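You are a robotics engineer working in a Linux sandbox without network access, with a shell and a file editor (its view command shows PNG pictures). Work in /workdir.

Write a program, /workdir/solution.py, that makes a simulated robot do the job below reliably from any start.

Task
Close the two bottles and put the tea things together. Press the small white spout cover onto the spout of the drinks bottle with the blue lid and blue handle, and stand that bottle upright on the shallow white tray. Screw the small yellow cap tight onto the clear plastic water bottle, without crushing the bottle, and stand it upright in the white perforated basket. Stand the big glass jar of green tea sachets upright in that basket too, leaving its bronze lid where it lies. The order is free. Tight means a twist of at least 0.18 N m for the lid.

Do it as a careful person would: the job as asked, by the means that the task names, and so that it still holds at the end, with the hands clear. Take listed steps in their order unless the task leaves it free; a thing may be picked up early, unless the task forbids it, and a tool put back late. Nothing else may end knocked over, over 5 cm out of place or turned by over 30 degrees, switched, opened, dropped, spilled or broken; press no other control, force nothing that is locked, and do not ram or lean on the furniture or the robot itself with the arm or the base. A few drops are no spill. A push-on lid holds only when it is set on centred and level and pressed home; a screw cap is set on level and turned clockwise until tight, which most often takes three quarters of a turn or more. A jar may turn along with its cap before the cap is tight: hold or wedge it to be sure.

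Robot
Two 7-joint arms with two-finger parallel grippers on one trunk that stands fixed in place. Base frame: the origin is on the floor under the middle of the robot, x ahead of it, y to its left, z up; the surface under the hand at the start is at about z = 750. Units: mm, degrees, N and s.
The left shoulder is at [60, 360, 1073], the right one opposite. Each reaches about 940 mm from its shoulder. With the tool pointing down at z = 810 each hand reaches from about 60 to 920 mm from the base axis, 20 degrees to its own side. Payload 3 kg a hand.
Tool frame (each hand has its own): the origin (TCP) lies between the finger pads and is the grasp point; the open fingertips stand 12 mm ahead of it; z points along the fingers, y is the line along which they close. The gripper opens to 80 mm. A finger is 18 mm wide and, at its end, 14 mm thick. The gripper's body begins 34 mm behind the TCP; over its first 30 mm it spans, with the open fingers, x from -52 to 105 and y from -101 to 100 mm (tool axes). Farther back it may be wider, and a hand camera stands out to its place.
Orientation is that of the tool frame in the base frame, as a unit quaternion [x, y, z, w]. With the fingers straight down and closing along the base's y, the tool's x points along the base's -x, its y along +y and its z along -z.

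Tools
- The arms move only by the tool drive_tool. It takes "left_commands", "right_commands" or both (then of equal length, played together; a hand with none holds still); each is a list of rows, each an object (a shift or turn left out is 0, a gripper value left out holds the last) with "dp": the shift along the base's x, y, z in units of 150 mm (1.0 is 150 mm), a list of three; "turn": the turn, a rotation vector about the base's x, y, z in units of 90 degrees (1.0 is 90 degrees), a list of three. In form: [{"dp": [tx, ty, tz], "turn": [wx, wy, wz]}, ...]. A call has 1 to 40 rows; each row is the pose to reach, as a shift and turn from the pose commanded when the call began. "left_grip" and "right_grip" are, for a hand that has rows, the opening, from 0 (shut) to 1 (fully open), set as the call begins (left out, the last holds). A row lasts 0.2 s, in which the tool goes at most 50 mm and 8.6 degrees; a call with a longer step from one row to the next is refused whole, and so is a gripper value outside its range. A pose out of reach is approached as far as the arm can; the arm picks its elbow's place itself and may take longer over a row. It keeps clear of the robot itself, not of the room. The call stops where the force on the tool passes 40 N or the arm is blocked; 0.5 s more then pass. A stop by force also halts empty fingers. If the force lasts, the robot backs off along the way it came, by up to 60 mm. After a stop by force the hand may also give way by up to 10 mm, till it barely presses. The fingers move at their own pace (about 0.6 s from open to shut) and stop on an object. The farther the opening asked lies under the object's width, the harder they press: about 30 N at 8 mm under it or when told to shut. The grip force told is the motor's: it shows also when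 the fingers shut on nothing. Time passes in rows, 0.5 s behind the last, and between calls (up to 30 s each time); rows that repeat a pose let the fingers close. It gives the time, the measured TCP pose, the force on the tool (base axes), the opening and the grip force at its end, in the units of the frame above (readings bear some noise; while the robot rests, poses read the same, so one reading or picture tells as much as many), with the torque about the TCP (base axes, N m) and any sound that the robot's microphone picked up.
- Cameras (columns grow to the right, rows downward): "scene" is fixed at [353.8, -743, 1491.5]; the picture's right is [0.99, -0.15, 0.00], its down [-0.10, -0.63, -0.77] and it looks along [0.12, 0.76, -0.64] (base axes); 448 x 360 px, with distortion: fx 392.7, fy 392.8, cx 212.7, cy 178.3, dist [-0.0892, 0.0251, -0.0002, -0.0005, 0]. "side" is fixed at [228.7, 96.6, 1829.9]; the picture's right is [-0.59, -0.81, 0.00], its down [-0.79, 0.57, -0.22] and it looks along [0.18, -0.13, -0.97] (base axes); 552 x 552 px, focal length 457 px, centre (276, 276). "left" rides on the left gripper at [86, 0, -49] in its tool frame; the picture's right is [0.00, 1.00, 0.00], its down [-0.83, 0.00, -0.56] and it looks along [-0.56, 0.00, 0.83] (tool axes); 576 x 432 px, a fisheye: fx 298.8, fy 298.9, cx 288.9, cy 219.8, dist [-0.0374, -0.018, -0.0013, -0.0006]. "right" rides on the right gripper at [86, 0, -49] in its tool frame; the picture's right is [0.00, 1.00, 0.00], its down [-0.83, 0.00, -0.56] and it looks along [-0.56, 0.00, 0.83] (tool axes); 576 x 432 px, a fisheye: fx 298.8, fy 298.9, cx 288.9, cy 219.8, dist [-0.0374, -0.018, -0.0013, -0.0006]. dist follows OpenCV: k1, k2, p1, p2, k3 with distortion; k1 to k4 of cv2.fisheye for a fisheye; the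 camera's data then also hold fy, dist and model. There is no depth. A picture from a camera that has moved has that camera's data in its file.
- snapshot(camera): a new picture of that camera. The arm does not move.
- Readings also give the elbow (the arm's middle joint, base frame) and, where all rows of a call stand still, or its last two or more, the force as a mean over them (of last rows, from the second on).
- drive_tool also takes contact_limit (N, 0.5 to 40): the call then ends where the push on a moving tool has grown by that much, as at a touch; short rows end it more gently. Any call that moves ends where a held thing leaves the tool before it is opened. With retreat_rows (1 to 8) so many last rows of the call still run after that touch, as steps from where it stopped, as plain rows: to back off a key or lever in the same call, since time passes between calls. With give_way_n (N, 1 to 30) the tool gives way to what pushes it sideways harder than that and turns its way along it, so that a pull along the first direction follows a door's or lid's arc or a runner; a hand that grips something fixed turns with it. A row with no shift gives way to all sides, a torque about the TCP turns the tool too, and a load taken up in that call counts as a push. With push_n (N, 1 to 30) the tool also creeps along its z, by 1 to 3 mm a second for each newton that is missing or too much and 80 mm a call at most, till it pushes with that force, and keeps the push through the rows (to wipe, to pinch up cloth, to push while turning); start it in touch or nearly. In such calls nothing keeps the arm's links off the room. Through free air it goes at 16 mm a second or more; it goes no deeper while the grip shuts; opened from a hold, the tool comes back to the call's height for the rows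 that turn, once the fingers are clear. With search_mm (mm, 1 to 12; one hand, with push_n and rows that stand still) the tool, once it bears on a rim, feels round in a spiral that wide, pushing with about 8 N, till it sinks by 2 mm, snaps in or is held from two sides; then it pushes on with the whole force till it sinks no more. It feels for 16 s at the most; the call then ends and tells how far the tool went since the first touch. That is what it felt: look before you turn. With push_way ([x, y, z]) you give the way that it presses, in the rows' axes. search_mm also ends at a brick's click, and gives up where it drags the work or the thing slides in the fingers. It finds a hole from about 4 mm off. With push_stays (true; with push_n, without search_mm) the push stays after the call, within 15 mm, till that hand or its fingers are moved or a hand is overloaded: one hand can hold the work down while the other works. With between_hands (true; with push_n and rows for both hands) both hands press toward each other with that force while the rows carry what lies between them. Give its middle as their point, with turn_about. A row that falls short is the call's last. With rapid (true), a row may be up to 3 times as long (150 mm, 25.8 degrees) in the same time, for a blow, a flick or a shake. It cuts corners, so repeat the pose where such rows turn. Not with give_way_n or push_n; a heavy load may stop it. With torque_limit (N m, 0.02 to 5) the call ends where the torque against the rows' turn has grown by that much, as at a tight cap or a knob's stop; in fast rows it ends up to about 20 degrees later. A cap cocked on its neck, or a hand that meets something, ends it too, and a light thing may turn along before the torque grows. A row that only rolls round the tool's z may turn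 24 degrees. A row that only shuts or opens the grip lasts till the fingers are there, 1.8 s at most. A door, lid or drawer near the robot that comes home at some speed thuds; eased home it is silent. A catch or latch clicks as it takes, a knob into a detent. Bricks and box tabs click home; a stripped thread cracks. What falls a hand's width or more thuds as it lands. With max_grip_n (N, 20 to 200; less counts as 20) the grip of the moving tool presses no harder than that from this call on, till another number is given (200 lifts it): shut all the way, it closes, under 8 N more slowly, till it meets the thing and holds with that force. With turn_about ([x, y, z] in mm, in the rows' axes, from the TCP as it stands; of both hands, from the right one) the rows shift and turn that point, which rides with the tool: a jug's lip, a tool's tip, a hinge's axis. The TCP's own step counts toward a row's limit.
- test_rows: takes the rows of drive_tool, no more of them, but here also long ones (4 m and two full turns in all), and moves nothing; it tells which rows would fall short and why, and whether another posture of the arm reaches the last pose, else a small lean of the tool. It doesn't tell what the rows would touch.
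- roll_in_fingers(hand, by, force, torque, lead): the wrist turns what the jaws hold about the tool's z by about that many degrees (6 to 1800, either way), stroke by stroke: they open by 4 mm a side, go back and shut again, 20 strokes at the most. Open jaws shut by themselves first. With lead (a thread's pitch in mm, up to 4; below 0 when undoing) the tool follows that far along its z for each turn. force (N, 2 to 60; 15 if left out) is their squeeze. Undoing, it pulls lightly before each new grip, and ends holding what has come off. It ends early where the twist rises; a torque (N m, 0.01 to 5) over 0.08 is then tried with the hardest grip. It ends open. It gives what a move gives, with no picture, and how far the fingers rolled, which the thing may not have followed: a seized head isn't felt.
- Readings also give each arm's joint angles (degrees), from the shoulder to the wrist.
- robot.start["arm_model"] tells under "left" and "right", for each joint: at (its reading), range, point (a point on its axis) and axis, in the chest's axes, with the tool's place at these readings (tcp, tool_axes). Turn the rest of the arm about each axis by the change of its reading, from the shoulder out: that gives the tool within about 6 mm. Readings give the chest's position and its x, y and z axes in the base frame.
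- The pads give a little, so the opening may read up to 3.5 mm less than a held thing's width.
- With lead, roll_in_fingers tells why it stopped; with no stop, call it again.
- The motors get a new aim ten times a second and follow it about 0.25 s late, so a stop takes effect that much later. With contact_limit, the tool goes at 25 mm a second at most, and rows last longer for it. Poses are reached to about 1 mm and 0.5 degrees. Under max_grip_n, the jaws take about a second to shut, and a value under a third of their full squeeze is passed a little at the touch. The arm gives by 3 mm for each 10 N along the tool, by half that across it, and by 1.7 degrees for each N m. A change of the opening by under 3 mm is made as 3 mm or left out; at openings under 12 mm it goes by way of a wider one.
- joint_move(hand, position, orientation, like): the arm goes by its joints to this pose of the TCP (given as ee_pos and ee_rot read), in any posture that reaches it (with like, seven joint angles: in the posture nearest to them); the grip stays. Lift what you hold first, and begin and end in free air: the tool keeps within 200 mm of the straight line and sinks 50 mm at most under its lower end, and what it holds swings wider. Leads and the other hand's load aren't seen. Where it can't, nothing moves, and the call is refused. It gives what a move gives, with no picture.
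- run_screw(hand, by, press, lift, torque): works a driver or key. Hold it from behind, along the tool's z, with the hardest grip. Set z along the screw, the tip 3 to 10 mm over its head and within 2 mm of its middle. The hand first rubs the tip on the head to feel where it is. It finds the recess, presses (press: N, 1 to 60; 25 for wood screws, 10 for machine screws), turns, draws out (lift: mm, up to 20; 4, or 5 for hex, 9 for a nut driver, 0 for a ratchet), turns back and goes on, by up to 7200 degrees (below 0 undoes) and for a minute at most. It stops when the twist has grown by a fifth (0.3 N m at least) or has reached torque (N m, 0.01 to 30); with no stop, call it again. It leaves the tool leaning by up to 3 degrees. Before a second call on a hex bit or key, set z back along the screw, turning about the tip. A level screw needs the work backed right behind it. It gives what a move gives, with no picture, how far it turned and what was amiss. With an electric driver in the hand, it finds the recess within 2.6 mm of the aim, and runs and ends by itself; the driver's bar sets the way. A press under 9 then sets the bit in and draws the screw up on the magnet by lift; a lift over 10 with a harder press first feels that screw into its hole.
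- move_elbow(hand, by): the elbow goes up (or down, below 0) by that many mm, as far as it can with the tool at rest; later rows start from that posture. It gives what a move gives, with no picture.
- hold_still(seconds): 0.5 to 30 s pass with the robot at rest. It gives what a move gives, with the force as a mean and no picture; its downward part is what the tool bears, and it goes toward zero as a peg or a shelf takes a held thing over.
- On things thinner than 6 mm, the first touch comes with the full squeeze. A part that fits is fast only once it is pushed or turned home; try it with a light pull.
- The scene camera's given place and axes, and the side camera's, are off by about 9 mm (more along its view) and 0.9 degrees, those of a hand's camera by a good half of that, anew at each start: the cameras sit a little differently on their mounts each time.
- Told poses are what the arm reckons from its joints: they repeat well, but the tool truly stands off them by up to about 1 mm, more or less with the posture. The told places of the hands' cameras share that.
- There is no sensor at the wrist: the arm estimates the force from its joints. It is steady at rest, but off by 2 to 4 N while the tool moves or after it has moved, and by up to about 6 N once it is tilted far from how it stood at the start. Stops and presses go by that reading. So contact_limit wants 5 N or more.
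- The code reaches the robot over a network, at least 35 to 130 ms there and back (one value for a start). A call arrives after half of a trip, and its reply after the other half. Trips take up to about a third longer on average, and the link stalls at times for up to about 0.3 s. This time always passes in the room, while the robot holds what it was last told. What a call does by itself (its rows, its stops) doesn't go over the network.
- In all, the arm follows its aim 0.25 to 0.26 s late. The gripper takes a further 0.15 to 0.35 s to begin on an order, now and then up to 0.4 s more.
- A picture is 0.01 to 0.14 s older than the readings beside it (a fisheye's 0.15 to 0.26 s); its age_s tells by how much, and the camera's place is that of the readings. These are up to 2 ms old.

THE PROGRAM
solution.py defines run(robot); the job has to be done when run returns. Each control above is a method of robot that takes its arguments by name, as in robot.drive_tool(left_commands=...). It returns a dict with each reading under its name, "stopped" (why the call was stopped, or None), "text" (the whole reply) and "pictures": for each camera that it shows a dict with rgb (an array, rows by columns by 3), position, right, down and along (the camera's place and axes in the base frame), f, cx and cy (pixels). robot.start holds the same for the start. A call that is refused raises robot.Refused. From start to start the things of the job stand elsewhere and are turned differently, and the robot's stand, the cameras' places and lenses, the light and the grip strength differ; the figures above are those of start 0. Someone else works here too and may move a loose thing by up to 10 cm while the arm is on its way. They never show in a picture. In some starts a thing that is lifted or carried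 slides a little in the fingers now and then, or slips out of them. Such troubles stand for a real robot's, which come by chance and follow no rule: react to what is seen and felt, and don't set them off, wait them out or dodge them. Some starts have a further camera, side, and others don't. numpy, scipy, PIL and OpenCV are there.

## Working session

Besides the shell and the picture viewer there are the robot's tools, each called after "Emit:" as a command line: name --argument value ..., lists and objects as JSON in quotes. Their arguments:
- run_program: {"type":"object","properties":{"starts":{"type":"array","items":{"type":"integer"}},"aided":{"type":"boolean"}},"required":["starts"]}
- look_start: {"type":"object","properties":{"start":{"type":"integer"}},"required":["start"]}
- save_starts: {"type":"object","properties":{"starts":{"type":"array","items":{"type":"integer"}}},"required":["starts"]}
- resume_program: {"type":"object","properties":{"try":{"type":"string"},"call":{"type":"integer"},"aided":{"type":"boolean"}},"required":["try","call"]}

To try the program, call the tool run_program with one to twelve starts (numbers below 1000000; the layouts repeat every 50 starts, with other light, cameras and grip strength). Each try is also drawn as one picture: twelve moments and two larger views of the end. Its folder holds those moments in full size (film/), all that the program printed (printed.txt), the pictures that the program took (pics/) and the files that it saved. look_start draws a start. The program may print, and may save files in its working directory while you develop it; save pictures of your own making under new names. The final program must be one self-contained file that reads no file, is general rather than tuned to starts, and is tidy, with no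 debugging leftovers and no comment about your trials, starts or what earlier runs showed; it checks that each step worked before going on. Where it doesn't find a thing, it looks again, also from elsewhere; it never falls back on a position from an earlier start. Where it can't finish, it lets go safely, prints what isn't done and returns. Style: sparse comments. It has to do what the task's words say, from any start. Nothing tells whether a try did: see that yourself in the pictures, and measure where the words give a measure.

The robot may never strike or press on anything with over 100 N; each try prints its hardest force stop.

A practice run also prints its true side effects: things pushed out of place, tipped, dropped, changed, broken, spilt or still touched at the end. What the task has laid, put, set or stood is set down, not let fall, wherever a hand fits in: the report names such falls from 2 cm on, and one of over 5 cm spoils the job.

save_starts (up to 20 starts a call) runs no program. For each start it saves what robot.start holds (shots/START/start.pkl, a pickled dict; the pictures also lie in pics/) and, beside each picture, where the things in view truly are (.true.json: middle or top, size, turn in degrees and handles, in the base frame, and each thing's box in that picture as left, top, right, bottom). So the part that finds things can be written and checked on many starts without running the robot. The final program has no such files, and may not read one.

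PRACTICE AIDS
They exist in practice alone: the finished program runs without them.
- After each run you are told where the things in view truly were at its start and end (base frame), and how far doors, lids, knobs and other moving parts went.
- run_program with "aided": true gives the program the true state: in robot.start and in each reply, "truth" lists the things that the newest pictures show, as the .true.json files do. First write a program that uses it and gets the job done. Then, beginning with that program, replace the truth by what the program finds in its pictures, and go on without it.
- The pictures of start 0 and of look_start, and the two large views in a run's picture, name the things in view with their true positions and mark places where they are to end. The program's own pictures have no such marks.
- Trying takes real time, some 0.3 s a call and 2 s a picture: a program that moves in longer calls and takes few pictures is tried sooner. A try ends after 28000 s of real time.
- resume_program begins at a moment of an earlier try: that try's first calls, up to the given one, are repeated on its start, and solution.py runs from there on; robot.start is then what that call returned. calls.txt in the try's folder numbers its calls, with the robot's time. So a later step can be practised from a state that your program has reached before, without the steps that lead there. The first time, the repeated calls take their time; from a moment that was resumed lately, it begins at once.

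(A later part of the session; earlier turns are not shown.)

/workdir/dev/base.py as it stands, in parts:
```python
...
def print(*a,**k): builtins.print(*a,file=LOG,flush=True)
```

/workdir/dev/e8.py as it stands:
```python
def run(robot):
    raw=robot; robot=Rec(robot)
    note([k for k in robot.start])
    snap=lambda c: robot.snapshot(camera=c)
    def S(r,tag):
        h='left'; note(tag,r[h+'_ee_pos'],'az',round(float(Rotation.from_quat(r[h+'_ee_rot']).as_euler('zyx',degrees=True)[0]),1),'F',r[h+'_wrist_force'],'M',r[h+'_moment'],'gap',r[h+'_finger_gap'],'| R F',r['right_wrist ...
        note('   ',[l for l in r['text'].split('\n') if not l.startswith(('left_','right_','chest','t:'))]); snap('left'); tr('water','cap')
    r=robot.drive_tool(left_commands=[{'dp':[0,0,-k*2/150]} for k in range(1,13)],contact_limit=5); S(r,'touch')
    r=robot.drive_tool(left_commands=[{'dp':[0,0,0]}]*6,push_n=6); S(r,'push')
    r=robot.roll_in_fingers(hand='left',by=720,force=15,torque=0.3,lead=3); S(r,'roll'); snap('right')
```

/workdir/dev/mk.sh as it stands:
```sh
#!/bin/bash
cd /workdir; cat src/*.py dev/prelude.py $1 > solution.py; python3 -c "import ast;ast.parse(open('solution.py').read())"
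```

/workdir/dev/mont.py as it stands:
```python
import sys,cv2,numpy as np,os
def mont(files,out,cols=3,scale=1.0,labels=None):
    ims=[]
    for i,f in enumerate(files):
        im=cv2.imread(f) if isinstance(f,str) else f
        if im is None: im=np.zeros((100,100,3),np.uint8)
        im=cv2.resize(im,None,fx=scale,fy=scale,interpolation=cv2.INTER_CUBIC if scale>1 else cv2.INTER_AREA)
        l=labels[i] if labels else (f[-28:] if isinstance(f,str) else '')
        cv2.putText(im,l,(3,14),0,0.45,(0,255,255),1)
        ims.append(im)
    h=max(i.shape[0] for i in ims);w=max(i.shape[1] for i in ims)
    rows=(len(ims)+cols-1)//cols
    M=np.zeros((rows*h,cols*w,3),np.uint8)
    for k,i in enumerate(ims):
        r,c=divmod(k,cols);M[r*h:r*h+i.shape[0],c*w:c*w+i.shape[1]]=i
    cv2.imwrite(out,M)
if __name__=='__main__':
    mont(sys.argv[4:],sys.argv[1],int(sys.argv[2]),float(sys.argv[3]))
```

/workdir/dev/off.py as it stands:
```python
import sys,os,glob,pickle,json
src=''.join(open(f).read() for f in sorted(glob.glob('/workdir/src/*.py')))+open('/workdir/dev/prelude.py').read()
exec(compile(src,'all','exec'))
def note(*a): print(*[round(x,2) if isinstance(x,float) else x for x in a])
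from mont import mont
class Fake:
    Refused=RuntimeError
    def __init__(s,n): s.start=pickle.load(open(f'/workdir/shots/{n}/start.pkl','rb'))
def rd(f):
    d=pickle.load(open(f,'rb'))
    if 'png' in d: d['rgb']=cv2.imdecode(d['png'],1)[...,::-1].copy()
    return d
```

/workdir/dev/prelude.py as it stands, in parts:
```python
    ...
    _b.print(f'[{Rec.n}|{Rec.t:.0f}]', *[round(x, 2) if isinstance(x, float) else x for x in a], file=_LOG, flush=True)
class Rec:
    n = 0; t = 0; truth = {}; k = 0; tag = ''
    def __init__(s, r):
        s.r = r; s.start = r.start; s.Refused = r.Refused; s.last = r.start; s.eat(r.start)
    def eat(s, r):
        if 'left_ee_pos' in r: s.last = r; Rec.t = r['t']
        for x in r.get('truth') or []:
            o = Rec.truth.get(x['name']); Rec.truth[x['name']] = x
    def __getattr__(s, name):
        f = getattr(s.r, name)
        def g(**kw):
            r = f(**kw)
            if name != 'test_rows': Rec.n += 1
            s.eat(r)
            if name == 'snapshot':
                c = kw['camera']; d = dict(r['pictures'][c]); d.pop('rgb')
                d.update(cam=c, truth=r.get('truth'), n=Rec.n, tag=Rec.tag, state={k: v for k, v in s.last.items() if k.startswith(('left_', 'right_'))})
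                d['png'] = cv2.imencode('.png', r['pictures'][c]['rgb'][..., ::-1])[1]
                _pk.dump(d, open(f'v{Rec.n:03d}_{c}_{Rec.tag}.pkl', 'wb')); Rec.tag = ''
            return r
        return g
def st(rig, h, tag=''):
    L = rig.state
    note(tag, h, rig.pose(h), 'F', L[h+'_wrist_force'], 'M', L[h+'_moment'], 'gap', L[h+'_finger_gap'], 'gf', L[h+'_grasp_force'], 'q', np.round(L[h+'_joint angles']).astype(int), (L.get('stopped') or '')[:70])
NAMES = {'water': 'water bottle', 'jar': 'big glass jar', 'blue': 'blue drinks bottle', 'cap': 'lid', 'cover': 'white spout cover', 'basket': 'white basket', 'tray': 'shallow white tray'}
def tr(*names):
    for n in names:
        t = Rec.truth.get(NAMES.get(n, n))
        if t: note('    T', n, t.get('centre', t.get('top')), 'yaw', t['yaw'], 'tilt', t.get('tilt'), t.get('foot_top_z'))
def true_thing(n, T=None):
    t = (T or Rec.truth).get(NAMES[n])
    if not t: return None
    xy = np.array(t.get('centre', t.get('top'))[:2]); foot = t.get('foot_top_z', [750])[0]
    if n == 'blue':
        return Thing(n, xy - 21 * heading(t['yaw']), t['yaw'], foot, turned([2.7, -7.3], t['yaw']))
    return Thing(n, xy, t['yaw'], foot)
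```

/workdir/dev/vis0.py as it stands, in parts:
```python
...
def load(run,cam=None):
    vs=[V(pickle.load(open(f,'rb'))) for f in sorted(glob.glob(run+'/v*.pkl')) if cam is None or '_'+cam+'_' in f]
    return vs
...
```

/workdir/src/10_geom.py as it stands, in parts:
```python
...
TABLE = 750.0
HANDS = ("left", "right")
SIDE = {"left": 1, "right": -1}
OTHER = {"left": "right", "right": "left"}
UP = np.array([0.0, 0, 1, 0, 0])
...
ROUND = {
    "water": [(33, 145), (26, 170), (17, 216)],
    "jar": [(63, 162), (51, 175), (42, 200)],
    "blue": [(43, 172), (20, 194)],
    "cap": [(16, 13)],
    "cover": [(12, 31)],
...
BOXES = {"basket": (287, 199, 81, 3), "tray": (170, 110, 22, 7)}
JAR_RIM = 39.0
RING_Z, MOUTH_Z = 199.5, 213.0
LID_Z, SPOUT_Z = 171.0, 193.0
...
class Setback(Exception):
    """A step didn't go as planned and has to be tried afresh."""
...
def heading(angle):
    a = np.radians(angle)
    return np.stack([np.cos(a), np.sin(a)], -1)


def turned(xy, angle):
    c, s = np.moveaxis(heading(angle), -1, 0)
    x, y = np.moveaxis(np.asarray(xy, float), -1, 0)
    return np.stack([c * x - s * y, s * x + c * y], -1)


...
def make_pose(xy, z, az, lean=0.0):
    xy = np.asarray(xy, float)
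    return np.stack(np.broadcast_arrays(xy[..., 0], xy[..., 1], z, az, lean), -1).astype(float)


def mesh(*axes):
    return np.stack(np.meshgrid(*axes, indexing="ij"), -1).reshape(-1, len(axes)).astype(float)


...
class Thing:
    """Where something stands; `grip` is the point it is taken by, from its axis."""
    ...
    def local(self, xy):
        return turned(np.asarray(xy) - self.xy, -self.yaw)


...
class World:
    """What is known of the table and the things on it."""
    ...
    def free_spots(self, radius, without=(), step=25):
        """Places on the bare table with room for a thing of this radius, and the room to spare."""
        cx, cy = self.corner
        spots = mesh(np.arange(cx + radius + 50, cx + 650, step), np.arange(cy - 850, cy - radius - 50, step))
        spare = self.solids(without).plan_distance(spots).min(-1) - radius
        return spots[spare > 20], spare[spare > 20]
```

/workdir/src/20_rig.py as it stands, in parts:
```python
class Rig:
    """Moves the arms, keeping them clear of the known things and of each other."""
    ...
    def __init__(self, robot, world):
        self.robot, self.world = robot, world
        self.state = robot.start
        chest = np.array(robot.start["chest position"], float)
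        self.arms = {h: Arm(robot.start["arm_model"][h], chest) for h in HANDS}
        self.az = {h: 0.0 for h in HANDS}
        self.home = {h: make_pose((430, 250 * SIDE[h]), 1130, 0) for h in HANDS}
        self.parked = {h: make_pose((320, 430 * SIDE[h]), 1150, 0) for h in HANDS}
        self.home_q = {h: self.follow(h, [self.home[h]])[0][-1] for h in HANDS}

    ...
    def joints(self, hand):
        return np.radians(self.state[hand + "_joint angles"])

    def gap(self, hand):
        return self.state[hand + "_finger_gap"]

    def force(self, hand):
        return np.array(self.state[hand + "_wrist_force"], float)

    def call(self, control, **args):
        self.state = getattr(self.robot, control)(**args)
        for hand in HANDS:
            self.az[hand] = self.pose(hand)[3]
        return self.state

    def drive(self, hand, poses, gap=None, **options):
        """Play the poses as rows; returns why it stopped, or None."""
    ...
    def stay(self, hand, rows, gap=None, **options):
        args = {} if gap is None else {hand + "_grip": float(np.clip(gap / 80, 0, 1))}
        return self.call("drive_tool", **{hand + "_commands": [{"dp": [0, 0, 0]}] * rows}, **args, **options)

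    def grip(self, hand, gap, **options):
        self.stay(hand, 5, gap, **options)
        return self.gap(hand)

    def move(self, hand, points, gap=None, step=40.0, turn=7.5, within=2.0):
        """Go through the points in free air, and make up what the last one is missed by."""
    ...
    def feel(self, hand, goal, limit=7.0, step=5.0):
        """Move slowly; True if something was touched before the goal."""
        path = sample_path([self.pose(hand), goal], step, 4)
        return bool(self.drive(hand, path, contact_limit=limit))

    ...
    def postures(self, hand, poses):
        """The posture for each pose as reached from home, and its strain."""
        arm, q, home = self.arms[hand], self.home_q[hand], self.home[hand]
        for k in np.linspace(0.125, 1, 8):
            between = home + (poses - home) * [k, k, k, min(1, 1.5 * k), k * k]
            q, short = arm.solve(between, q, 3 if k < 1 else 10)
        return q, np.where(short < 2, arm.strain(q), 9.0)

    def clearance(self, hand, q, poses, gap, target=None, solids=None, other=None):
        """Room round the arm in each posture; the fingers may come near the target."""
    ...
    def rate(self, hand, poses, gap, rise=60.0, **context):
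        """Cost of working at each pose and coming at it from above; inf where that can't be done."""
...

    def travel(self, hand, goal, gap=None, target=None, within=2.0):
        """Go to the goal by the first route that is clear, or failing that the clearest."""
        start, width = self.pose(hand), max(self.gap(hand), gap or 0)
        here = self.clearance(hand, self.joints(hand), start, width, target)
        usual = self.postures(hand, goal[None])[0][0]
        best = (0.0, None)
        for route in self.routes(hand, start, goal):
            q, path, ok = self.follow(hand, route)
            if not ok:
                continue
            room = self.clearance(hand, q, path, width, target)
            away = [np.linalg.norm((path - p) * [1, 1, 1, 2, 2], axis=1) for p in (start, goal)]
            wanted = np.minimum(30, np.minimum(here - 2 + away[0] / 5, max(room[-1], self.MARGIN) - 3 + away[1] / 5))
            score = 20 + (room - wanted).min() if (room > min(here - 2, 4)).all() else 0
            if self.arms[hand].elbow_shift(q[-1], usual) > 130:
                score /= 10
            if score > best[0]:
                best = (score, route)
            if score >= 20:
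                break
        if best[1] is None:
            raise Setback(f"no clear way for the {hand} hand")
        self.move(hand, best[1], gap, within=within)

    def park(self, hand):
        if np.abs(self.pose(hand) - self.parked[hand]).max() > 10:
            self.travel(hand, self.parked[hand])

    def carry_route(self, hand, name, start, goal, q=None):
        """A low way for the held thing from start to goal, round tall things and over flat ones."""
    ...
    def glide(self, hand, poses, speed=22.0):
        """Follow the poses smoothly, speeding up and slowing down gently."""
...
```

```bash
cd /workdir && python3 - <<'E'
s=open('src/20_rig.py').read()
s=s.replace("def travel(self, hand, goal, gap=None, target=None, within=2.0):","def travel(self, hand, goal, gap=None, within=2.0):")
s=s.replace("self.clearance(hand, self.joints(hand), start, width, target)","self.clearance(hand, self.joints(hand), start, width)")
s=s.replace("room = self.clearance(hand, q, path, width, target)","room = self.clearance(hand, q, path, width)")
s=s.replace("""    def force(self, hand):
        return np.array(self.state[hand + "_wrist_force"], float)
""","""    def force(self, hand):
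        return np.array(self.state[hand + "_wrist_force"], float)

    def twist(self, hand):
        return self.state[hand + "_moment"][2]

    def heard(self):
        return " ".join(line for line in self.state["text"].splitlines() if line.startswith("heard"))
""")
open('src/20_rig.py','w').write(s)
E
cat > src/40_job.py <<'E'


# How things are taken: (height of the TCP, opening beforehand, width held, greatest lean).
GRIPS = {
    "water": (207, 58, 26, 40),
    "capped": (213, 60, 31, 40),
    "jar": (187, 30, 4.6, 30),
    "blue": (186, 40, 11, 30),
    "cap": (14, 54, 31, 0),
    "cover": (25, 46, 23, 0),
}
HOVER = 60.0
HOLD_Z, HOLD_LEAN = TABLE + 124, 80.0
CAP_SEAT = 206.5
TIGHT = 0.3


class Job:
    def __init__(self, robot):
        self.world = World()
        self.things = self.world.things
        self.rig = Rig(robot, self.world)
        self.eyes = Eyes(self.rig)
        self.tight = self.pressed = False

    def grip_of(self, name):
        return GRIPS["capped" if name == "water" and self.tight else name]

    def ways(self, hand, name):
        """Ways to take a thing: (heading, lean, side of the jar's rim)."""
        lean = self.grip_of(name)[3]
        return mesh(np.arange(-210, 91, 15) * SIDE[hand], np.arange(-lean, lean + 1, 10),
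                    (-1, 1) if name == "jar" else (0,))

    def grasp_pose(self, thing, way):
        az, lean, side = np.moveaxis(way, -1, 0)
        xy = thing.xy + thing.grip + JAR_RIM * side[..., None] * heading(az + 90)
        return make_pose(xy, thing.foot + self.grip_of(thing.name)[0], az, lean)

    def rate_ways(self, hand, thing, **context):
        ways = self.ways(hand, thing.name)
        cost = self.rig.rate(hand, self.grasp_pose(thing, ways), self.grip_of(thing.name)[1], HOVER, **context)
        return cost + np.abs(ways[:, 1]) / 25 + np.abs(ways[:, 0] + 30 * SIDE[hand]) / 200

    def landing(self, name, goal, turn):
        thing = self.things[name]
        return Thing(name, goal.xy, thing.yaw + turn, goal.foot, turned(thing.grip, turn))

    def plan_transfer(self, name, goals):
        """The best hand, way to take, way to set down and goal; None if there is none."""
        rig, thing, solids = self.rig, self.things[name], self.world.solids([name])
        best = (np.inf, None)
        for hand in HANDS:
            ways, pick = self.ways(hand, name), self.rate_ways(hand, thing, target=name)
            if not np.isfinite(pick).any():
                continue
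            turn = ways[:, 0] - ways[:, :1]
            same = (ways[:, None, 1:] == ways[:, 1:]).all(-1) & (np.abs(turn) < 140)
            for goal in goals:
                pairs = np.where(same, pick[:, None] + self.rate_ways(hand, goal, solids=solids) + np.abs(turn) / 150, np.inf)
                for _ in range(5):
                    i, j = np.unravel_index(pairs.argmin(), pairs.shape)
                    if pairs[i, j] >= best[0]:
                        break
                    start = self.grasp_pose(thing, ways[i])
                    end = self.grasp_pose(self.landing(name, goal, turn[i, j]), ways[j])
                    effort = rig.carry_route(hand, name, start, end, rig.postures(hand, start[None])[0][0])[1]
                    if pairs[i, j] + effort / 300 < best[0]:
                        best = (pairs[i, j] + effort / 300, (hand, ways[i], ways[j], goal))
                    if np.isfinite(effort):
                        break
                    near = [(np.abs(ways - ways[k]) <= (30, 10, 0)).all(1) for k in (i, j)]
                    pairs[np.ix_(*near)] = np.inf
        return best[1]

    def holds(self, hand, name):
        return abs(self.rig.gap(hand) - self.grip_of(name)[2]) < 3.2

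    def let_go(self, hand, name):
        self.rig.grip(hand, self.grip_of(name)[1])
        self.rig.move(hand, self.rig.pose(hand) + UP * HOVER)

    def take(self, hand, name, way):
        rig, opening = self.rig, self.grip_of(name)[1]
        rig.travel(hand, self.grasp_pose(self.things[name], way) + UP * HOVER, opening)
        for rise in (34, None):
            before = self.things[name].xy
            thing = self.eyes.look(hand, name)
            if np.linalg.norm(thing.xy - before) > 15:
                rig.move(hand, np.r_[rig.pose(hand)[:2], (self.grasp_pose(thing, way) + UP * HOVER)[2:]])
                raise Setback(f"the {name} isn't where it was")
            if rise:
                rig.move(hand, self.grasp_pose(thing, way) + UP * rise, within=1.0)
        grasp = self.grasp_pose(thing, way)
        if np.linalg.norm((rig.pose(hand) - grasp)[:2]) > 1.0:
            rig.move(hand, np.r_[grasp[:2], rig.pose(hand)[2], grasp[3:]], within=1.0)
        if not rig.feel(hand, grasp):
            rig.grip(hand, 0, max_grip_n=200)
            if self.holds(hand, name):
                return grasp
        self.let_go(hand, name)
        raise Setback(f"the {name} wasn't gripped")

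    def set_down(self, hand, name, end):
        rig = self.rig
        if rig.pose(hand)[2] > end[2] + 26:
            rig.glide(hand, [end + UP * 22], 12)
        touched = rig.feel(hand, end - UP * 6, 5, 3)
        note('set down', name, touched, rig.pose(hand) - end, rig.gap(hand))  #D
        self.let_go(hand, name)

    def transfer(self, name, plan):
        rig, (hand, way, last, goal) = self.rig, plan
        note('transfer', name, hand, way, last, self.things[name].xy, goal.xy)  #D
        grasp = self.take(hand, name, way)
        landing = self.landing(name, goal, last[0] - way[0])
        end = self.grasp_pose(landing, last)
        route = rig.carry_route(hand, name, grasp, end)[0]
        if route is None:
            self.let_go(hand, name)
            raise Setback(f"no way to carry the {name}")
        stopped = rig.glide(hand, route)
        if stopped or not self.holds(hand, name):
            st(rig, hand, 'LOST'); Rec.tag = 'lost'; rig.robot.snapshot(camera=hand); tr(name)  #D
            self.let_go(hand, name)
            self.things[name].xy = self.things[name].xy + (rig.pose(hand) - grasp)[:2]
            self.eyes.look(hand, name)
            raise Setback(f"the {name} was lost on the way: {stopped}")
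        Rec.tag = 'over_' + name; rig.robot.snapshot(camera=hand); tr(name); st(rig, hand, 'over')  #D
        self.things[name] = landing
        self.set_down(hand, name, end)
        self.eyes.look(hand, name)
        rig.park(hand)

    def move_thing(self, name, goals):
        """Carry it to one of the goals, by way of a spot in between where no hand reaches both."""
        plan = self.plan_transfer(name, goals)
        if plan is None:
            here, there = self.things[name].xy, goals[0].xy
            spots, spare = self.world.free_spots(ROUND[name][0][0] + 15, [name], 40)
            cost = np.linalg.norm(spots - (540, 0), axis=1) + 0.3 * np.linalg.norm(spots - there, axis=1) - np.minimum(spare, 60)
            for k in [k for k in np.argsort(cost) if np.linalg.norm(spots[k] - here) > 70][:8]:
                plan = self.plan_transfer(name, [Thing(name, spots[k])])
                if plan:
                    self.transfer(name, plan)
                    plan = self.plan_transfer(name, goals)
                    break
        if plan is None:
            raise Setback(f"the {name} can't be carried there now")
        self.transfer(name, plan)

    def inside(self, name, box):
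        if name not in self.things or box not in self.things:
            return False
        length, width = BOXES[box][:2]
        room = np.array([length, width]) / 2 - ROUND[name][0][0]
        return bool((np.abs(self.things[box].local(self.things[name].xy)) < room).all())

    def slots(self, name, box):
        holder = self.things[box]
        foot = TABLE + BOXES[box][3]
        if box == "tray":
            return [Thing(name, holder.xy, foot=foot)]
        mate, offset = {"jar": ("water", 45), "water": ("jar", 69)}[name]
        sides = [-np.sign(holder.local(self.things[mate].xy)[0])] if self.inside(mate, box) else (-1, 1)
        return [Thing(name, holder.xy + s * offset * heading(holder.yaw), foot=foot) for s in sides]

    def put_in(self, name, box):
        self.move_thing(name, self.slots(name, box))
        if not self.inside(name, box):
            raise Setback(f"the {name} isn't in the {box}")

    def hold_pose(self, xy, az, back=0.0):
        return make_pose(xy - (3 + back) * heading(az), HOLD_Z + back, az, HOLD_LEAN)

    def stations(self, spots, bias):
        """Ways to work on the water bottle at these spots, best first: (spot, holder, its heading, the other's)."""
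        rig, solids = self.rig, self.world.solids(["water"])
        options = []
        for holder in HANDS:
            grid = mesh(np.arange(len(spots)), -SIDE[holder] * np.arange(20, 121, 20))
            k, az = grid[:, 0].astype(int), grid[:, 1]
            cost = sum(rig.rate(holder, self.hold_pose(spots[k], az, back), 80, 20, solids=solids) for back in (0, 50))
            cost += bias[k] + np.abs(np.abs(az) - 85) / 60
            options += [(c, i, holder, a) for c, i, a in zip(cost, k, az) if np.isfinite(c)]
        for _, i, holder, az in sorted(options)[:40]:
            hand, bottle = OTHER[holder], Thing("water", spots[i])
            posture = rig.postures(holder, self.hold_pose(spots[i], az)[None])[0][0]
            turns = np.arange(-180, 61, 30) * SIDE[hand]
            cost = rig.rate(hand, make_pose(spots[i], TABLE + 218, turns), 50, 80, solids=solids, other=posture)
            sweep = np.convolve(cost, np.ones(5), "valid") + np.abs(turns[2:-2] + 60 * SIDE[hand]) / 100
            fetch = self.rate_ways(hand, self.things["cap"], solids=self.world.solids(["cap", "water"], [bottle]))
            if sweep.min() < np.inf and fetch.min() < (np.inf if len(spots) == 1 else 2.5):
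                yield spots[i], holder, az, turns[2:-2][sweep.argmin()] - 45

    def station(self):
        """Bring the water bottle to where one hand can hold it while the other screws."""
        for _ in range(2):
            here = self.things["water"].xy
            for station in self.stations(here[None], np.zeros(1)):
                return station
            spots, spare = self.world.free_spots(36, ["water"], 30)
            bias = np.linalg.norm(spots - here, axis=1) / 250 + np.clip(1 - spare / 60, 0, 1)
            tried = []
            for spot, *_ in self.stations(spots, bias):
                if len(tried) < 6 and all(np.linalg.norm(spot - t) > 40 for t in tried):
                    tried.append(spot)
                    plan = self.plan_transfer("water", [Thing("water", spot)])
                    if plan:
                        self.transfer("water", plan)
                        break
        raise Setback("there is no room to work on the water bottle")

    def fetch(self, hand, name):
        """Pick up the cap or the cover."""
        cost = self.rate_ways(hand, self.things[name], target=name)
        if cost.min() == np.inf:
            raise Setback(f"the {name} can't be reached now")
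        grasp = self.take(hand, name, self.ways(hand, name)[cost.argmin()])
        self.rig.move(hand, grasp + UP * HOVER)
        del self.things[name]

    def seat(self, hand, name, onto, az, top, seat):
        """Lower the held cap or cover over the neck or spout, whose top and seat are given."""
        rig, height = self.rig, GRIPS[name][0]
        for attempt in range(4):
            for rise in (50, 14):
                thing = self.things[onto]
                rig.move(hand, make_pose(thing.xy + thing.grip, thing.foot + top + height + rise, az), within=1.0)
                self.eyes.look(hand, onto)
                offset = self.eyes.held(hand, name)
            thing = self.things[onto]
            pose = make_pose(thing.xy + thing.grip - offset[:2], thing.foot - offset[2], az)
            rig.move(hand, pose + UP * (top + 5), within=0.5)
            rig.feel(hand, pose + UP * (seat - 4), 5, 2)
            note('seat', name, rig.pose(hand)[2] - pose[2] - seat, offset)  #D
            if rig.pose(hand)[2] - pose[2] > (top + seat) / 2:
                rig.stay(hand, 5, push_n=6, search_mm=4)
                note('searched', rig.pose(hand) - pose - UP * seat)  #D
            if rig.pose(hand)[2] - pose[2] < seat + 3:
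                return
            rig.move(hand, rig.pose(hand) + UP * 15)
        raise Setback(f"the {name} doesn't go on")

    def screw_cap(self):
        rig = self.rig
        _, holder, hold_az, az = self.station()
        hand = OTHER[holder]
        note('station', self.things['water'].xy, holder, hold_az, az)  #D
        self.fetch(hand, "cap")
        rig.travel(hand, make_pose(self.things["water"].xy, TABLE + 330, az))
        xy = self.eyes.look(hand, "water").xy
        rig.travel(holder, self.hold_pose(xy, hold_az, 50) + UP * 20, 80)
        xy = self.eyes.look(hand, "water").xy
        rig.move(holder, self.hold_pose(xy - 45 * heading(hold_az), hold_az))
        rig.feel(holder, self.hold_pose(xy, hold_az))
        rig.grip(holder, 0, max_grip_n=20)
        st(rig, holder, 'hold'); Rec.tag = 'hold'; rig.robot.snapshot(camera=holder)  #D
        self.seat(hand, "cap", "water", az, MOUTH_Z, CAP_SEAT)
        rig.stay(hand, 5, push_n=5)
        reply = rig.call("roll_in_fingers", hand=hand, by=900, force=15, torque=TIGHT, lead=3)
        note('rolled', reply.get('fingers rolled'), reply['stopped'], rig.heard()); tr('cap', 'water')  #D
        rig.grip(hand, 0)
        rest = rig.twist(holder)
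        for _ in range(8):
            rig.drive(hand, [rig.pose(hand) - [0, 0, 0, 3, 0]] * 5)
            note('twist', rest - rig.twist(holder), rig.twist(hand), rig.heard())  #D
            if rest - rig.twist(holder) > TIGHT:
                break
        self.tight = True
        self.let_go(hand, "cap")
        rig.grip(holder, 80, max_grip_n=200)
        rig.move(holder, [self.hold_pose(xy - 45 * heading(hold_az), hold_az), self.hold_pose(xy, hold_az, 50) + UP * 20])
        self.eyes.look(hand, "water")
        tr('cap', 'water')  #D
        rig.park(hand)
        rig.park(holder)

    def press_cover(self):
        rig, blue = self.rig, self.things["blue"]
        options = []
        for hand in HANDS:
            turns = self.ways(hand, "cover")[:, 0]
            cost = rig.rate(hand, make_pose(blue.xy + blue.grip, blue.foot + LID_Z + 25, turns), 46, 80, target="blue")
            cost += np.abs(turns + 30 * SIDE[hand]) / 200
            fetch = self.rate_ways(hand, self.things["cover"], target="cover").min()
            options.append((cost.min() + fetch, hand, turns[cost.argmin()]))
        cost, hand, az = min(options)
        if cost == np.inf:
            raise Setback("no hand reaches both the cover and the spout")
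        note('cover', hand, az, cost)  #D
        self.fetch(hand, "cover")
        rig.travel(hand, make_pose(blue.xy + blue.grip, blue.foot + SPOUT_Z + 90, az))
        self.seat(hand, "cover", "blue", az, SPOUT_Z, LID_Z)
        for force in (12, 18, 24, 30):
            rig.stay(hand, 8, push_n=force)
            st(rig, hand, f'push{force} {rig.heard()}'); tr('cover')  #D
            if "snap" in rig.heard():
                self.pressed = True
                break
        self.let_go(hand, "cover")
        self.eyes.look(hand, "blue")
        rig.park(hand)
        if not self.pressed:
            raise Setback("the cover didn't snap")

    def steps(self):
        """Each part of the job: (what it is, whether it is done, whether it may begin, how it is done)."""
        on_tray = self.inside("blue", "tray")
        return [
            ("screw the cap tight", self.tight, True, self.screw_cap),
            ("stand the jar in the basket", self.inside("jar", "basket"), True, lambda: self.put_in("jar", "basket")),
            ("stand the water bottle in the basket", self.inside("water", "basket"), self.tight,
             lambda: self.put_in("water", "basket")),
            ("stand the drinks bottle on the tray", on_tray, True, lambda: self.put_in("blue", "tray")),
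            ("press the spout cover on", self.pressed, on_tray, self.press_cover),
        ]

    def run(self):
        self.eyes.survey()
        tries = {}
        while True:
            todo = [(tries.get(text, 0) // 2, k, text, act) for k, (text, done, ready, act) in enumerate(self.steps())
                    if ready and not done and tries.get(text, 0) < 4]
            if not todo:
                break
            _, _, text, act = min(todo)
            tries[text] = tries.get(text, 0) + 1
            note('STEP', text)  #D
            try:
                act()
            except (Setback, KeyError) as why:
                note('SETBACK', why, _tb.format_exc().splitlines()[-4].strip()); print('SETBACK', text, why)  #D
                for hand in HANDS:
                    self.rig.park(hand)
                self.eyes.refresh()
        for text, done, _, _ in self.steps():
            if not done:
                print("not done:", text)


def run(robot):
    robot = Rec(robot)  #D
    Job(robot).run()
E
cat > dev/teyes.py <<'E'
class Eyes:
    def __init__(s,rig): s.rig=rig; s.world=rig.world; s.things=rig.world.things
    def snap(s,h,tag): Rec.tag=tag; s.rig.robot.snapshot(camera=h)
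    def tour(s,views,tag):
        rig=s.rig
        for h in HANDS:
            for x,y,z,az,lean in views:
                try: rig.travel(h,make_pose((x,y*SIDE[h]),z,az*SIDE[h],lean),80)
                except Setback as e: note('view skipped',h,x,y,e); continue
                s.snap(h,tag)
            rig.park(h)
    def survey(s):
        rig=s.rig
        for h in HANDS:
            rig.move(h,make_pose((400,260*SIDE[h]),1150,0,-20)); s.snap(h,'first')
        for h in HANDS: rig.park(h)
        j=true_thing('jar').xy; d=np.round((j-[705,-38.5])/50)*50; s.world.corner=np.array([240,445.])+d
        s.world.litter=[(639+d[0],301+d[1],3,80,38,0,0,760),(820+d[0],-200+d[1],0,0,0,48,0,772),(589+d[0],-374+d[1],0,65,35,0,0,805)]
        dx=d[0]*0.7
        s.tour([(560+dx,180,1130,0,0),(560+dx,40,1100,50,0),(620+dx,160,1100,-60,0),(560+dx,120,1100,-150,-10),(430+dx,200,1080,-90,0)],'survey')
        s.refresh(False)
        note('missing',[n for n in NAMES if n not in s.things],'shift',d)
    def refresh(s,tour=True):
        if tour: s.tour([(560,180,1130,0,0),(560,120,1100,-150,-10)],'again')
        for n in NAMES:
            t=true_thing(n)
            if t and not(n in('cap','cover') and t.foot>850): s.things[n]=t
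    def look(s,h,n):
        s.snap(h,'look_'+n); s.things[n]=true_thing(n); return s.things[n]
    def held(s,h,n):
        t=true_thing(n); tr(n); o=np.r_[t.xy,t.foot]-s.rig.pose(h)[:3]
        return o*(np.abs(o)>1.2)
E
python3 - <<'E'
s=open('/workdir/dev/prelude.py').read()
s=s.replace("""            o = Rec.truth.get(x['name']); Rec.truth[x['name']] = x
""","""            o = Rec.truth.get(x['name']); Rec.truth[x['name']] = x
            if o and 'centre' in o and 'centre' in x and 'sachet' not in x['name'] and x['name'] in WATCH:
                d = np.linalg.norm(np.subtract(o['centre'], x['centre']))
                near = min(np.linalg.norm(np.subtract(s.last[h + '_ee_pos'], x['centre'])[:2]) + 99 * (s.last[h + '_grasp_force'] < 8) for h in HANDS)
                if (d > 4 and near > 60) or abs(o.get('tilt', 0) - x.get('tilt', 0)) > 2:
                    note('MOVED', x['name'], o['centre'], '->', x['centre'], 'yaw', o['yaw'], x['yaw'], 'tilt', x.get('tilt'), 'L', s.last['left_ee_pos'], 'R', s.last['right_ee_pos'])
        if r.get('text') and 'heard' in r['text']: note('HEARD', r['text'].splitlines()[-1])
        if r.get('stopped') and 'as much as was asked' not in r['stopped']: note('STOP', r['stopped'][:200])
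""")
s=s.replace("class Rec:","WATCH = ['water bottle', 'big glass jar', 'blue bottle lid', 'lid', 'white spout cover', 'white plastic basket', 'shallow white tray', 'pink phone', 'game controller', 'bronze jar lid']\nclass Rec:")
open('/workdir/dev/prelude.py','w').write(s)
E
dev/mk.sh dev/teyes.py
cat > dev/plan0.py <<'E'
from off import *
exec(open('/workdir/dev/teyes.py').read())
import time
for n in map(int,sys.argv[1:]):
    r=Fake(n); T={}
    for f in glob.glob(f'/workdir/shots/{n}/pics/*.true.json'):
        for t in json.load(open(f))['things']: T[t['name']]=t
    job=Job(r); w=job.world; rig=job.rig
    for k in NAMES:
        t=true_thing(k,T)
        if t: w.things[k]=t
    d=np.round((w.things['jar'].xy-[705,-38.5])/50)*50; w.corner=np.array([240,445.])+d
    w.litter=[(639+d[0],301+d[1],3,80,38,0,0,760),(820+d[0],-200+d[1],0,0,0,48,0,772),(589+d[0],-374+d[1],0,65,35,0,0,805)]
    w.things['cap']=Thing('cap',d+[580,150]); w.things['cover']=Thing('cover',d+[540,40])
    if 'basket' not in w.things or 'blue' not in w.things: print(n,'skip'); continue
    rig.state=dict(rig.state)
    for h in HANDS:
        q=rig.postures(h,rig.parked[h][None])[0][0]; rig.state[h+'_joint angles']=np.degrees(q)
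    def transfer(name,plan):
        h,a,b,g=plan; print('   ',name,h,a,b,w.things[name].xy,g.xy); w.things[name]=job.landing(name,g,b[0]-a[0])
    job.transfer=transfer
    t=time.time(); print(n,d)
    for f in(job.station,lambda:(w.things.pop('cap'),setattr(job,'tight',True),job.put_in('jar','basket')),lambda:job.put_in('water','basket'),lambda:job.put_in('blue','tray')):
        try:
            o=f()
            if f==job.station: print('    station',o,'%.1fs'%(time.time()-t))
        except Setback as e: print('    FAIL',e)
    print('    %.1fs'%(time.time()-t))
E
cd dev; python3 plan0.py 0 1 2 3 6 7 8 9
```

```text
Traceback (most recent call last):
  File "/workdir/dev/plan0.py", line 8, in <module>
    job=Job(r); w=job.world; rig=job.rig
  File "all", line 495, in __init__
NameError: name 'Eyes' is not defined. Did you mean: 'bytes'?
```

```bash
cd /workdir/dev; sed -i "s#^exec(open('/workdir/dev/teyes.py').read())#import off; exec(open('/workdir/dev/teyes.py').read(),off.__dict__)#" plan0.py; export OMP_NUM_THREADS=1; python3 plan0.py 0 1 2 3 6 7 8 9
```

```text
0 [0. 0.]
    water left [-30.  20.   0.] [-75.  20.   0.] [823.  -7.] [476. 285.]
    station (array([476., 285.]), 'left', np.float64(-80.0), np.int64(45)) 1.9s
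    jar right [30.  0. -1.] [30.  0. -1.] [705. -38.] [ 414.1 -107.3]
    water left [-30.   0.   0.] [-30.   0.   0.] [476. 285.] [578. -45.]
    water left [-30.   0.   0.] [-30.   0.   0.] [578. -45.] [ 441.7 -218. ]
    blue right [30.  0.  0.] [30.  0.  0.] [ 665.5 -177.6] [326. 175.]
    8.5s
1 [50.  0.]
    water left [-30.  30.   0.] [-30.  30.   0.] [889. 114.] [706.  75.]
    station (array([706.,  75.]), 'left', np.float64(-60.0), np.int64(75)) 2.6s
    jar right [30.  0. -1.] [45.  0. -1.] [755. -38.] [ 382.3 -164.8]
    water left [-30.   0.   0.] [-30.   0.   0.] [706.  75.] [394.2 -51.4]
    blue left [-30.   0.   0.] [-30.   0.   0.] [599.9 -53.6] [470. 287.]
    7.3s
2 [ 0. -0.]
    water left [-30.  30.   0.] [-30.  30.   0.] [840. -15.] [446.  15.]
    station (array([446.,  15.]), 'left', np.float64(-80.0), np.int64(45)) 2.8s
    jar right [30.  0.  1.] [30.  0.  1.] [705. -39.] [ 432.6 -147.3]
    water left [-30.   0.   0.] [-30.   0.   0.] [446.  15.] [ 319.7 -131.4]
    blue right [45. 20.  0.] [45. 20.  0.] [ 657.9 -198.9] [319. 288.]
    5.9s
3 [50. 50.]
    FAIL there is no room to work on the water bottle
    jar left [-45.   0.  -1.] [-45.   0.  -1.] [755.  11.] [ 532.8 -115.1]
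    water left [-30.   0.   0.] [-30.   0.   0.] [772. 224.] [ 419.3 -125. ]
    blue right [105.  20.   0.] [105.  20.   0.] [ 726.2 -167.1] [400. 336.]
    6.8s
6 [100. -50.]
    water left [-30.   0.   0.] [-30.   0.   0.] [750.  45.] [576. -95.]
    station (array([576., -95.]), 'left', np.float64(-80.0), np.int64(45)) 2.1s
    jar right [60.  0.  1.] [60.  0.  1.] [805. -88.] [508.  25.]
    jar right [60.  0. -1.] [60.  0. -1.] [508.  25.] [ 457.4 -375.8]
    water left [-30.   0.   0.] [-30.   0.   0.] [576. -95.] [518. -15.]
    FAIL the water can't be carried there now
    blue right [30. 10.  0.] [30. 10.  0.] [ 671.4 -281.5] [570. 253.]
    12.0s
7 [50.  0.]
    water left [-30.  20.   0.] [-30.  20.   0.] [864.  82.] [556. -75.]
    station (array([556., -75.]), 'left', np.float64(-80.0), np.int64(45)) 1.9s
    jar right [30.  0. -1.] [60.  0. -1.] [755. -38.] [ 384.1 -349.2]
    water right [30.  0.  0.] [30.  0.  0.] [556. -75.] [ 394.  -462.7]
    blue right [-15. -10.   0.] [-15. -10.   0.] [ 650.3 -181.6] [378. 292.]
    5.5s
8 [100.   0.]
    FAIL there is no room to work on the water bottle
    jar right [90.  0.  1.] [90.  0.  1.] [805. -38.] [ 588.8 -169.1]
    water left [-30.   0.   0.] [-30.   0.   0.] [795. 169.] [ 475.3 -179. ]
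    blue right [60. 20.  0.] [60. 20.  0.] [ 757.3 -172.4] [462. 331.]
    6.7s
9 [100. -50.]
    water left [-15.  40.   0.] [-45.  40.   0.] [925.  87.] [546. 265.]
    station (array([546., 265.]), 'right', np.float64(80.0), np.int64(-105)) 1.2s
    jar right [60.  0.  1.] [60.  0.  1.] [805. -89.] [ 560. -205.]
    water left [-30.   0.   0.] [-30.   0.   0.] [546. 265.] [718. -55.]
    water right [30.  0.  0.] [30.  0.  0.] [718. -55.] [ 560. -319.]
    blue right [30.  0.  0.] [30.  0.  0.] [ 782.6 -305.1] [506.  52.]
    8.4s
```

```bash
cd /workdir; sed -i 's/make_pose((320, 430 \* SIDE\[h\]), 1150, 0)/make_pose((270, 540 * SIDE[h]), 1150, 0)/' src/20_rig.py; cd dev; cat > setup0.py <<'E'
from off import *
import off; exec(open('/workdir/dev/teyes.py').read(),off.__dict__)
import time
def setup(n):
    r=Fake(n); T={}
    for f in glob.glob(f'/workdir/shots/{n}/pics/*.true.json'):
        for t in json.load(open(f))['things']: T[t['name']]=t
    for f in sorted(glob.glob(f'/workdir/runs/*_start{n}/v*survey.pkl'))[:12]:
        for t in pickle.load(open(f,'rb'))['truth'] or []: T.setdefault(t['name'],t)
    job=Job(r); w=job.world; rig=job.rig
    for k in NAMES:
        t=true_thing(k,T)
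        if t: w.things[k]=t
    d=np.round((w.things['jar'].xy-[705,-38.5])/50)*50; w.corner=np.array([240,445.])+d
    w.litter=[(639+d[0],301+d[1],3,80,38,0,0,760),(820+d[0],-200+d[1],0,0,0,48,0,772),(589+d[0],-374+d[1],0,65,35,0,0,805)]
    w.things['cap']=Thing('cap',d+[580,150]); w.things['cover']=Thing('cover',d+[540,40])
    if 'basket' not in w.things or 'blue' not in w.things: return None
    rig.state=dict(rig.state)
    for h in HANDS:
        q=rig.postures(h,rig.parked[h][None])[0][0]; rig.state[h+'_joint angles']=np.degrees(q)
    return job
E
cat > t2.py <<'E'
from setup0 import *
for n in(3,8):
    job=setup(n); w=job.world; rig=job.rig; print(np.round(rig.state['left_joint angles']))
    here=w.things['water'].xy
    spots,spare=w.free_spots(36,['water'],30); solids=w.solids(['water']); print(len(spots))
    for holder in HANDS:
        grid = mesh(np.arange(len(spots)), -SIDE[holder] * np.arange(20, 121, 20))
        k, az = grid[:, 0].astype(int), grid[:, 1]
        cost = sum(rig.rate(holder, job.hold_pose(spots[k], az, back), 80, 20, solids=solids) for back in (0, 50))
        print(holder,np.isfinite(cost).sum())
        for j in np.argsort(cost)[:np.isfinite(cost).sum()][:40:3]:
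            i=k[j]; hand=OTHER[holder]
            posture = rig.postures(holder, job.hold_pose(spots[i], az[j])[None])[0][0]
            turns = np.arange(-180, 61, 30) * SIDE[hand]
            c = rig.rate(hand, make_pose(spots[i], TABLE + 218, turns), 50, 80, solids=solids, other=posture)
            fetch = job.rate_ways(hand, w.things["cap"], solids=w.solids(["cap", "water"], [Thing('water',spots[i])]))
            print('  ',spots[i],az[j],round(cost[j],1),c,round(fetch.min(),1))
E
python3 t2.py
```

```text
[-10. -58. -21. 150. -18.  86. -21.]
124
left 109
   [376. 125.] -120.0 0.4 [inf inf inf inf inf inf inf inf inf] inf
   [406.  65.] -100.0 0.4 [inf inf 0.2 0.1 3.  inf inf inf inf] inf
   [436. 125.] -120.0 0.4 [inf inf inf inf inf inf inf inf inf] inf
   [466. 125.] -100.0 0.4 [inf inf 1.  0.8 inf inf inf inf inf] inf
   [406. 125.] -120.0 0.4 [inf inf inf inf inf inf inf inf inf] inf
   [436. 155.] -120.0 0.4 [inf inf inf inf inf inf inf inf inf] inf
   [526.  65.] -80.0 0.4 [1.2 0.  0.  0.  0.  0.1 1.2 0.  1.7] inf
   [526.  65.] -100.0 0.4 [1.1 1.  0.  0.  0.  0.5 1.1 1.  1.5] inf
   [556. 155.] -80.0 0.4 [1.2 0.1 0.1 0.  0.4 1.2 1.2 0.  inf] inf
   [436.  65.] -100.0 0.4 [inf 2.6 0.  0.  1.1 inf inf 2.6 inf] inf
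   [526. 395.] -60.0 0.4 [inf inf inf inf inf inf inf inf inf] inf
   [496. 155.] -100.0 0.4 [inf inf 1.6 1.4 inf inf inf inf inf] inf
   [466.  95.] -100.0 0.4 [inf 2.8 0.1 0.  1.6 inf inf 2.8 inf] inf
   [526. 155.] -100.0 0.4 [inf 2.9 0.6 0.4 2.1 inf inf 2.9 inf] inf
right 87
   [526. 365.] 100.0 0.4 [1.4 0.2 0.  0.  0.  0.  1.4 0.2 0. ] 0.2
   [556. 245.] 80.0 0.4 [0.9 0.  0.  0.  0.  0.2 0.9 0.  0.3] inf
   [556. 275.] 100.0 0.4 [1.5 0.6 0.  0.  0.  0.  1.5 0.6 0. ] inf
   [556. 215.] 80.0 0.4 [1.  0.  0.  0.  0.  0.1 1.  0.  0.3] inf
   [556. 275.] 80.0 0.4 [0.7 0.  0.  0.  0.  0.2 0.7 0.  0.3] inf
   [376. 185.] 120.0 0.4 [0.7 2.3 1.  0.8 0.8 0.7 0.7 2.2 1. ] 0.2
   [406. 185.] 120.0 0.5 [0.2 1.8 0.5 0.2 0.2 0.2 0.2 1.8 0.5] 0.2
   [466. 185.] 120.0 0.6 [0.1 1.7 0.2 0.  0.  0.  0.1 1.7 0.2] inf
   [466. 185.] 100.0 0.6 [0.9 1.  0.  0.  0.  0.  0.9 1.  0. ] inf
   [406. 185.] 100.0 0.6 [0.9 1.2 0.2 0.2 0.2 0.2 0.9 1.2 0.2] 0.2
   [526. 185.] 80.0 0.6 [1.  0.  0.  0.  0.  0.1 1.  0.  0.3] inf
   [436. 185.] 80.0 0.7 [0.9 0.  0.  0.  0.  0.2 0.9 0.  0.3] 1.8
   [ 406. -355.] 80.0 0.8 [inf inf inf inf inf inf inf inf inf] 0.2
   [556. 245.] 100.0 1.0 [1.4 0.7 0.  0.  0.  0.  1.4 0.7 0. ] inf
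[ -9. -58. -22. 150. -19.  86. -19.]
134
left 139
   [486.  75.] -80.0 0.4 [1.1 0.  0.  0.  0.3 1.1 1.1 0.  inf] inf
   [546.  75.] -80.0 0.4 [1.3 0.  0.  0.  0.  0.1 1.3 0.  2.2] inf
   [486. -15.] -100.0 0.4 [0.6 1.  0.  0.  0.  0.  0.6 1.  0.6] inf
   [486.  15.] -100.0 0.4 [0.6 1.  0.  0.  0.  0.2 0.6 1.  1.2] inf
   [486.  15.] -80.0 0.4 [1.1 0.  0.  0.  0.  0.1 1.1 0.  1.5] inf
   [576.  15.] -100.0 0.4 [1.  0.9 0.  0.  0.  0.  1.  0.9 0.6] inf
   [516. 105.] -80.0 0.4 [1.2 0.1 0.  0.  0.4 1.2 1.2 0.  inf] inf
   [606. 105.] -80.0 0.4 [1.4 0.  0.  0.  0.  0.2 1.4 0.  1.9] inf
   [576.  75.] -80.0 0.4 [1.3 0.  0.  0.  0.  0.1 1.3 0.  1.8] inf
   [426. 105.] -120.0 0.4 [inf inf inf inf inf inf inf inf inf] inf
   [546. -15.] -100.0 0.4 [0.9 1.  0.  0.  0.  0.  0.9 1.  0.4] inf
   [486.  15.] -120.0 0.4 [inf inf 0.5 0.  0.  1.4 inf inf 1.7] inf
   [486.  75.] -120.0 0.4 [inf inf 2.6 0.  1.4 inf inf inf inf] inf
   [516. -15.] -100.0 0.4 [0.8 1.  0.  0.  0.  0.  0.8 1.  0.5] inf
right 118
   [546. 195.] 100.0 0.4 [1.3 0.8 0.  0.  0.  0.  1.3 0.8 0. ] inf
   [606. 165.] 80.0 0.4 [1.2 0.  0.  0.  0.  0.1 1.2 0.  0.2] inf
   [ 486. -375.] 80.0 0.4 [inf inf inf inf inf inf inf inf inf] 0.2
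   [486. 165.] 120.0 0.4 [0.1 1.7 0.1 0.  0.  0.  0.1 1.7 0.1] 1.2
   [456. 195.] 100.0 0.4 [0.8 1.  0.  0.  0.  0.  0.8 1.  0. ] 0.2
   [ 456. -405.] 100.0 0.4 [inf inf inf inf inf inf inf inf inf] 0.2
   [576. 165.] 100.0 0.4 [1.4 0.8 0.  0.  0.  0.  1.4 0.8 0. ] inf
   [ 516. -405.] 60.0 0.4 [inf inf inf inf inf inf inf inf inf] 0.2
   [ 456. -405.] 80.0 0.4 [inf inf inf inf inf inf inf inf inf] 0.2
   [ 426. -375.] 80.0 0.4 [inf inf inf inf inf inf inf inf inf] 0.2
   [576. 165.] 80.0 0.4 [1.1 0.  0.  0.  0.  0.1 1.1 0.  0.3] inf
   [576. 225.] 100.0 0.4 [1.5 0.6 0.  0.  0.  0.  1.5 0.6 0. ] inf
   [ 426. -345.] 100.0 0.4 [inf inf inf inf inf inf inf inf inf] 0.2
   [456. 195.] 80.0 0.4 [0.6 0.  0.  0.  0.  0.2 0.6 0.  0.3] 0.2
```

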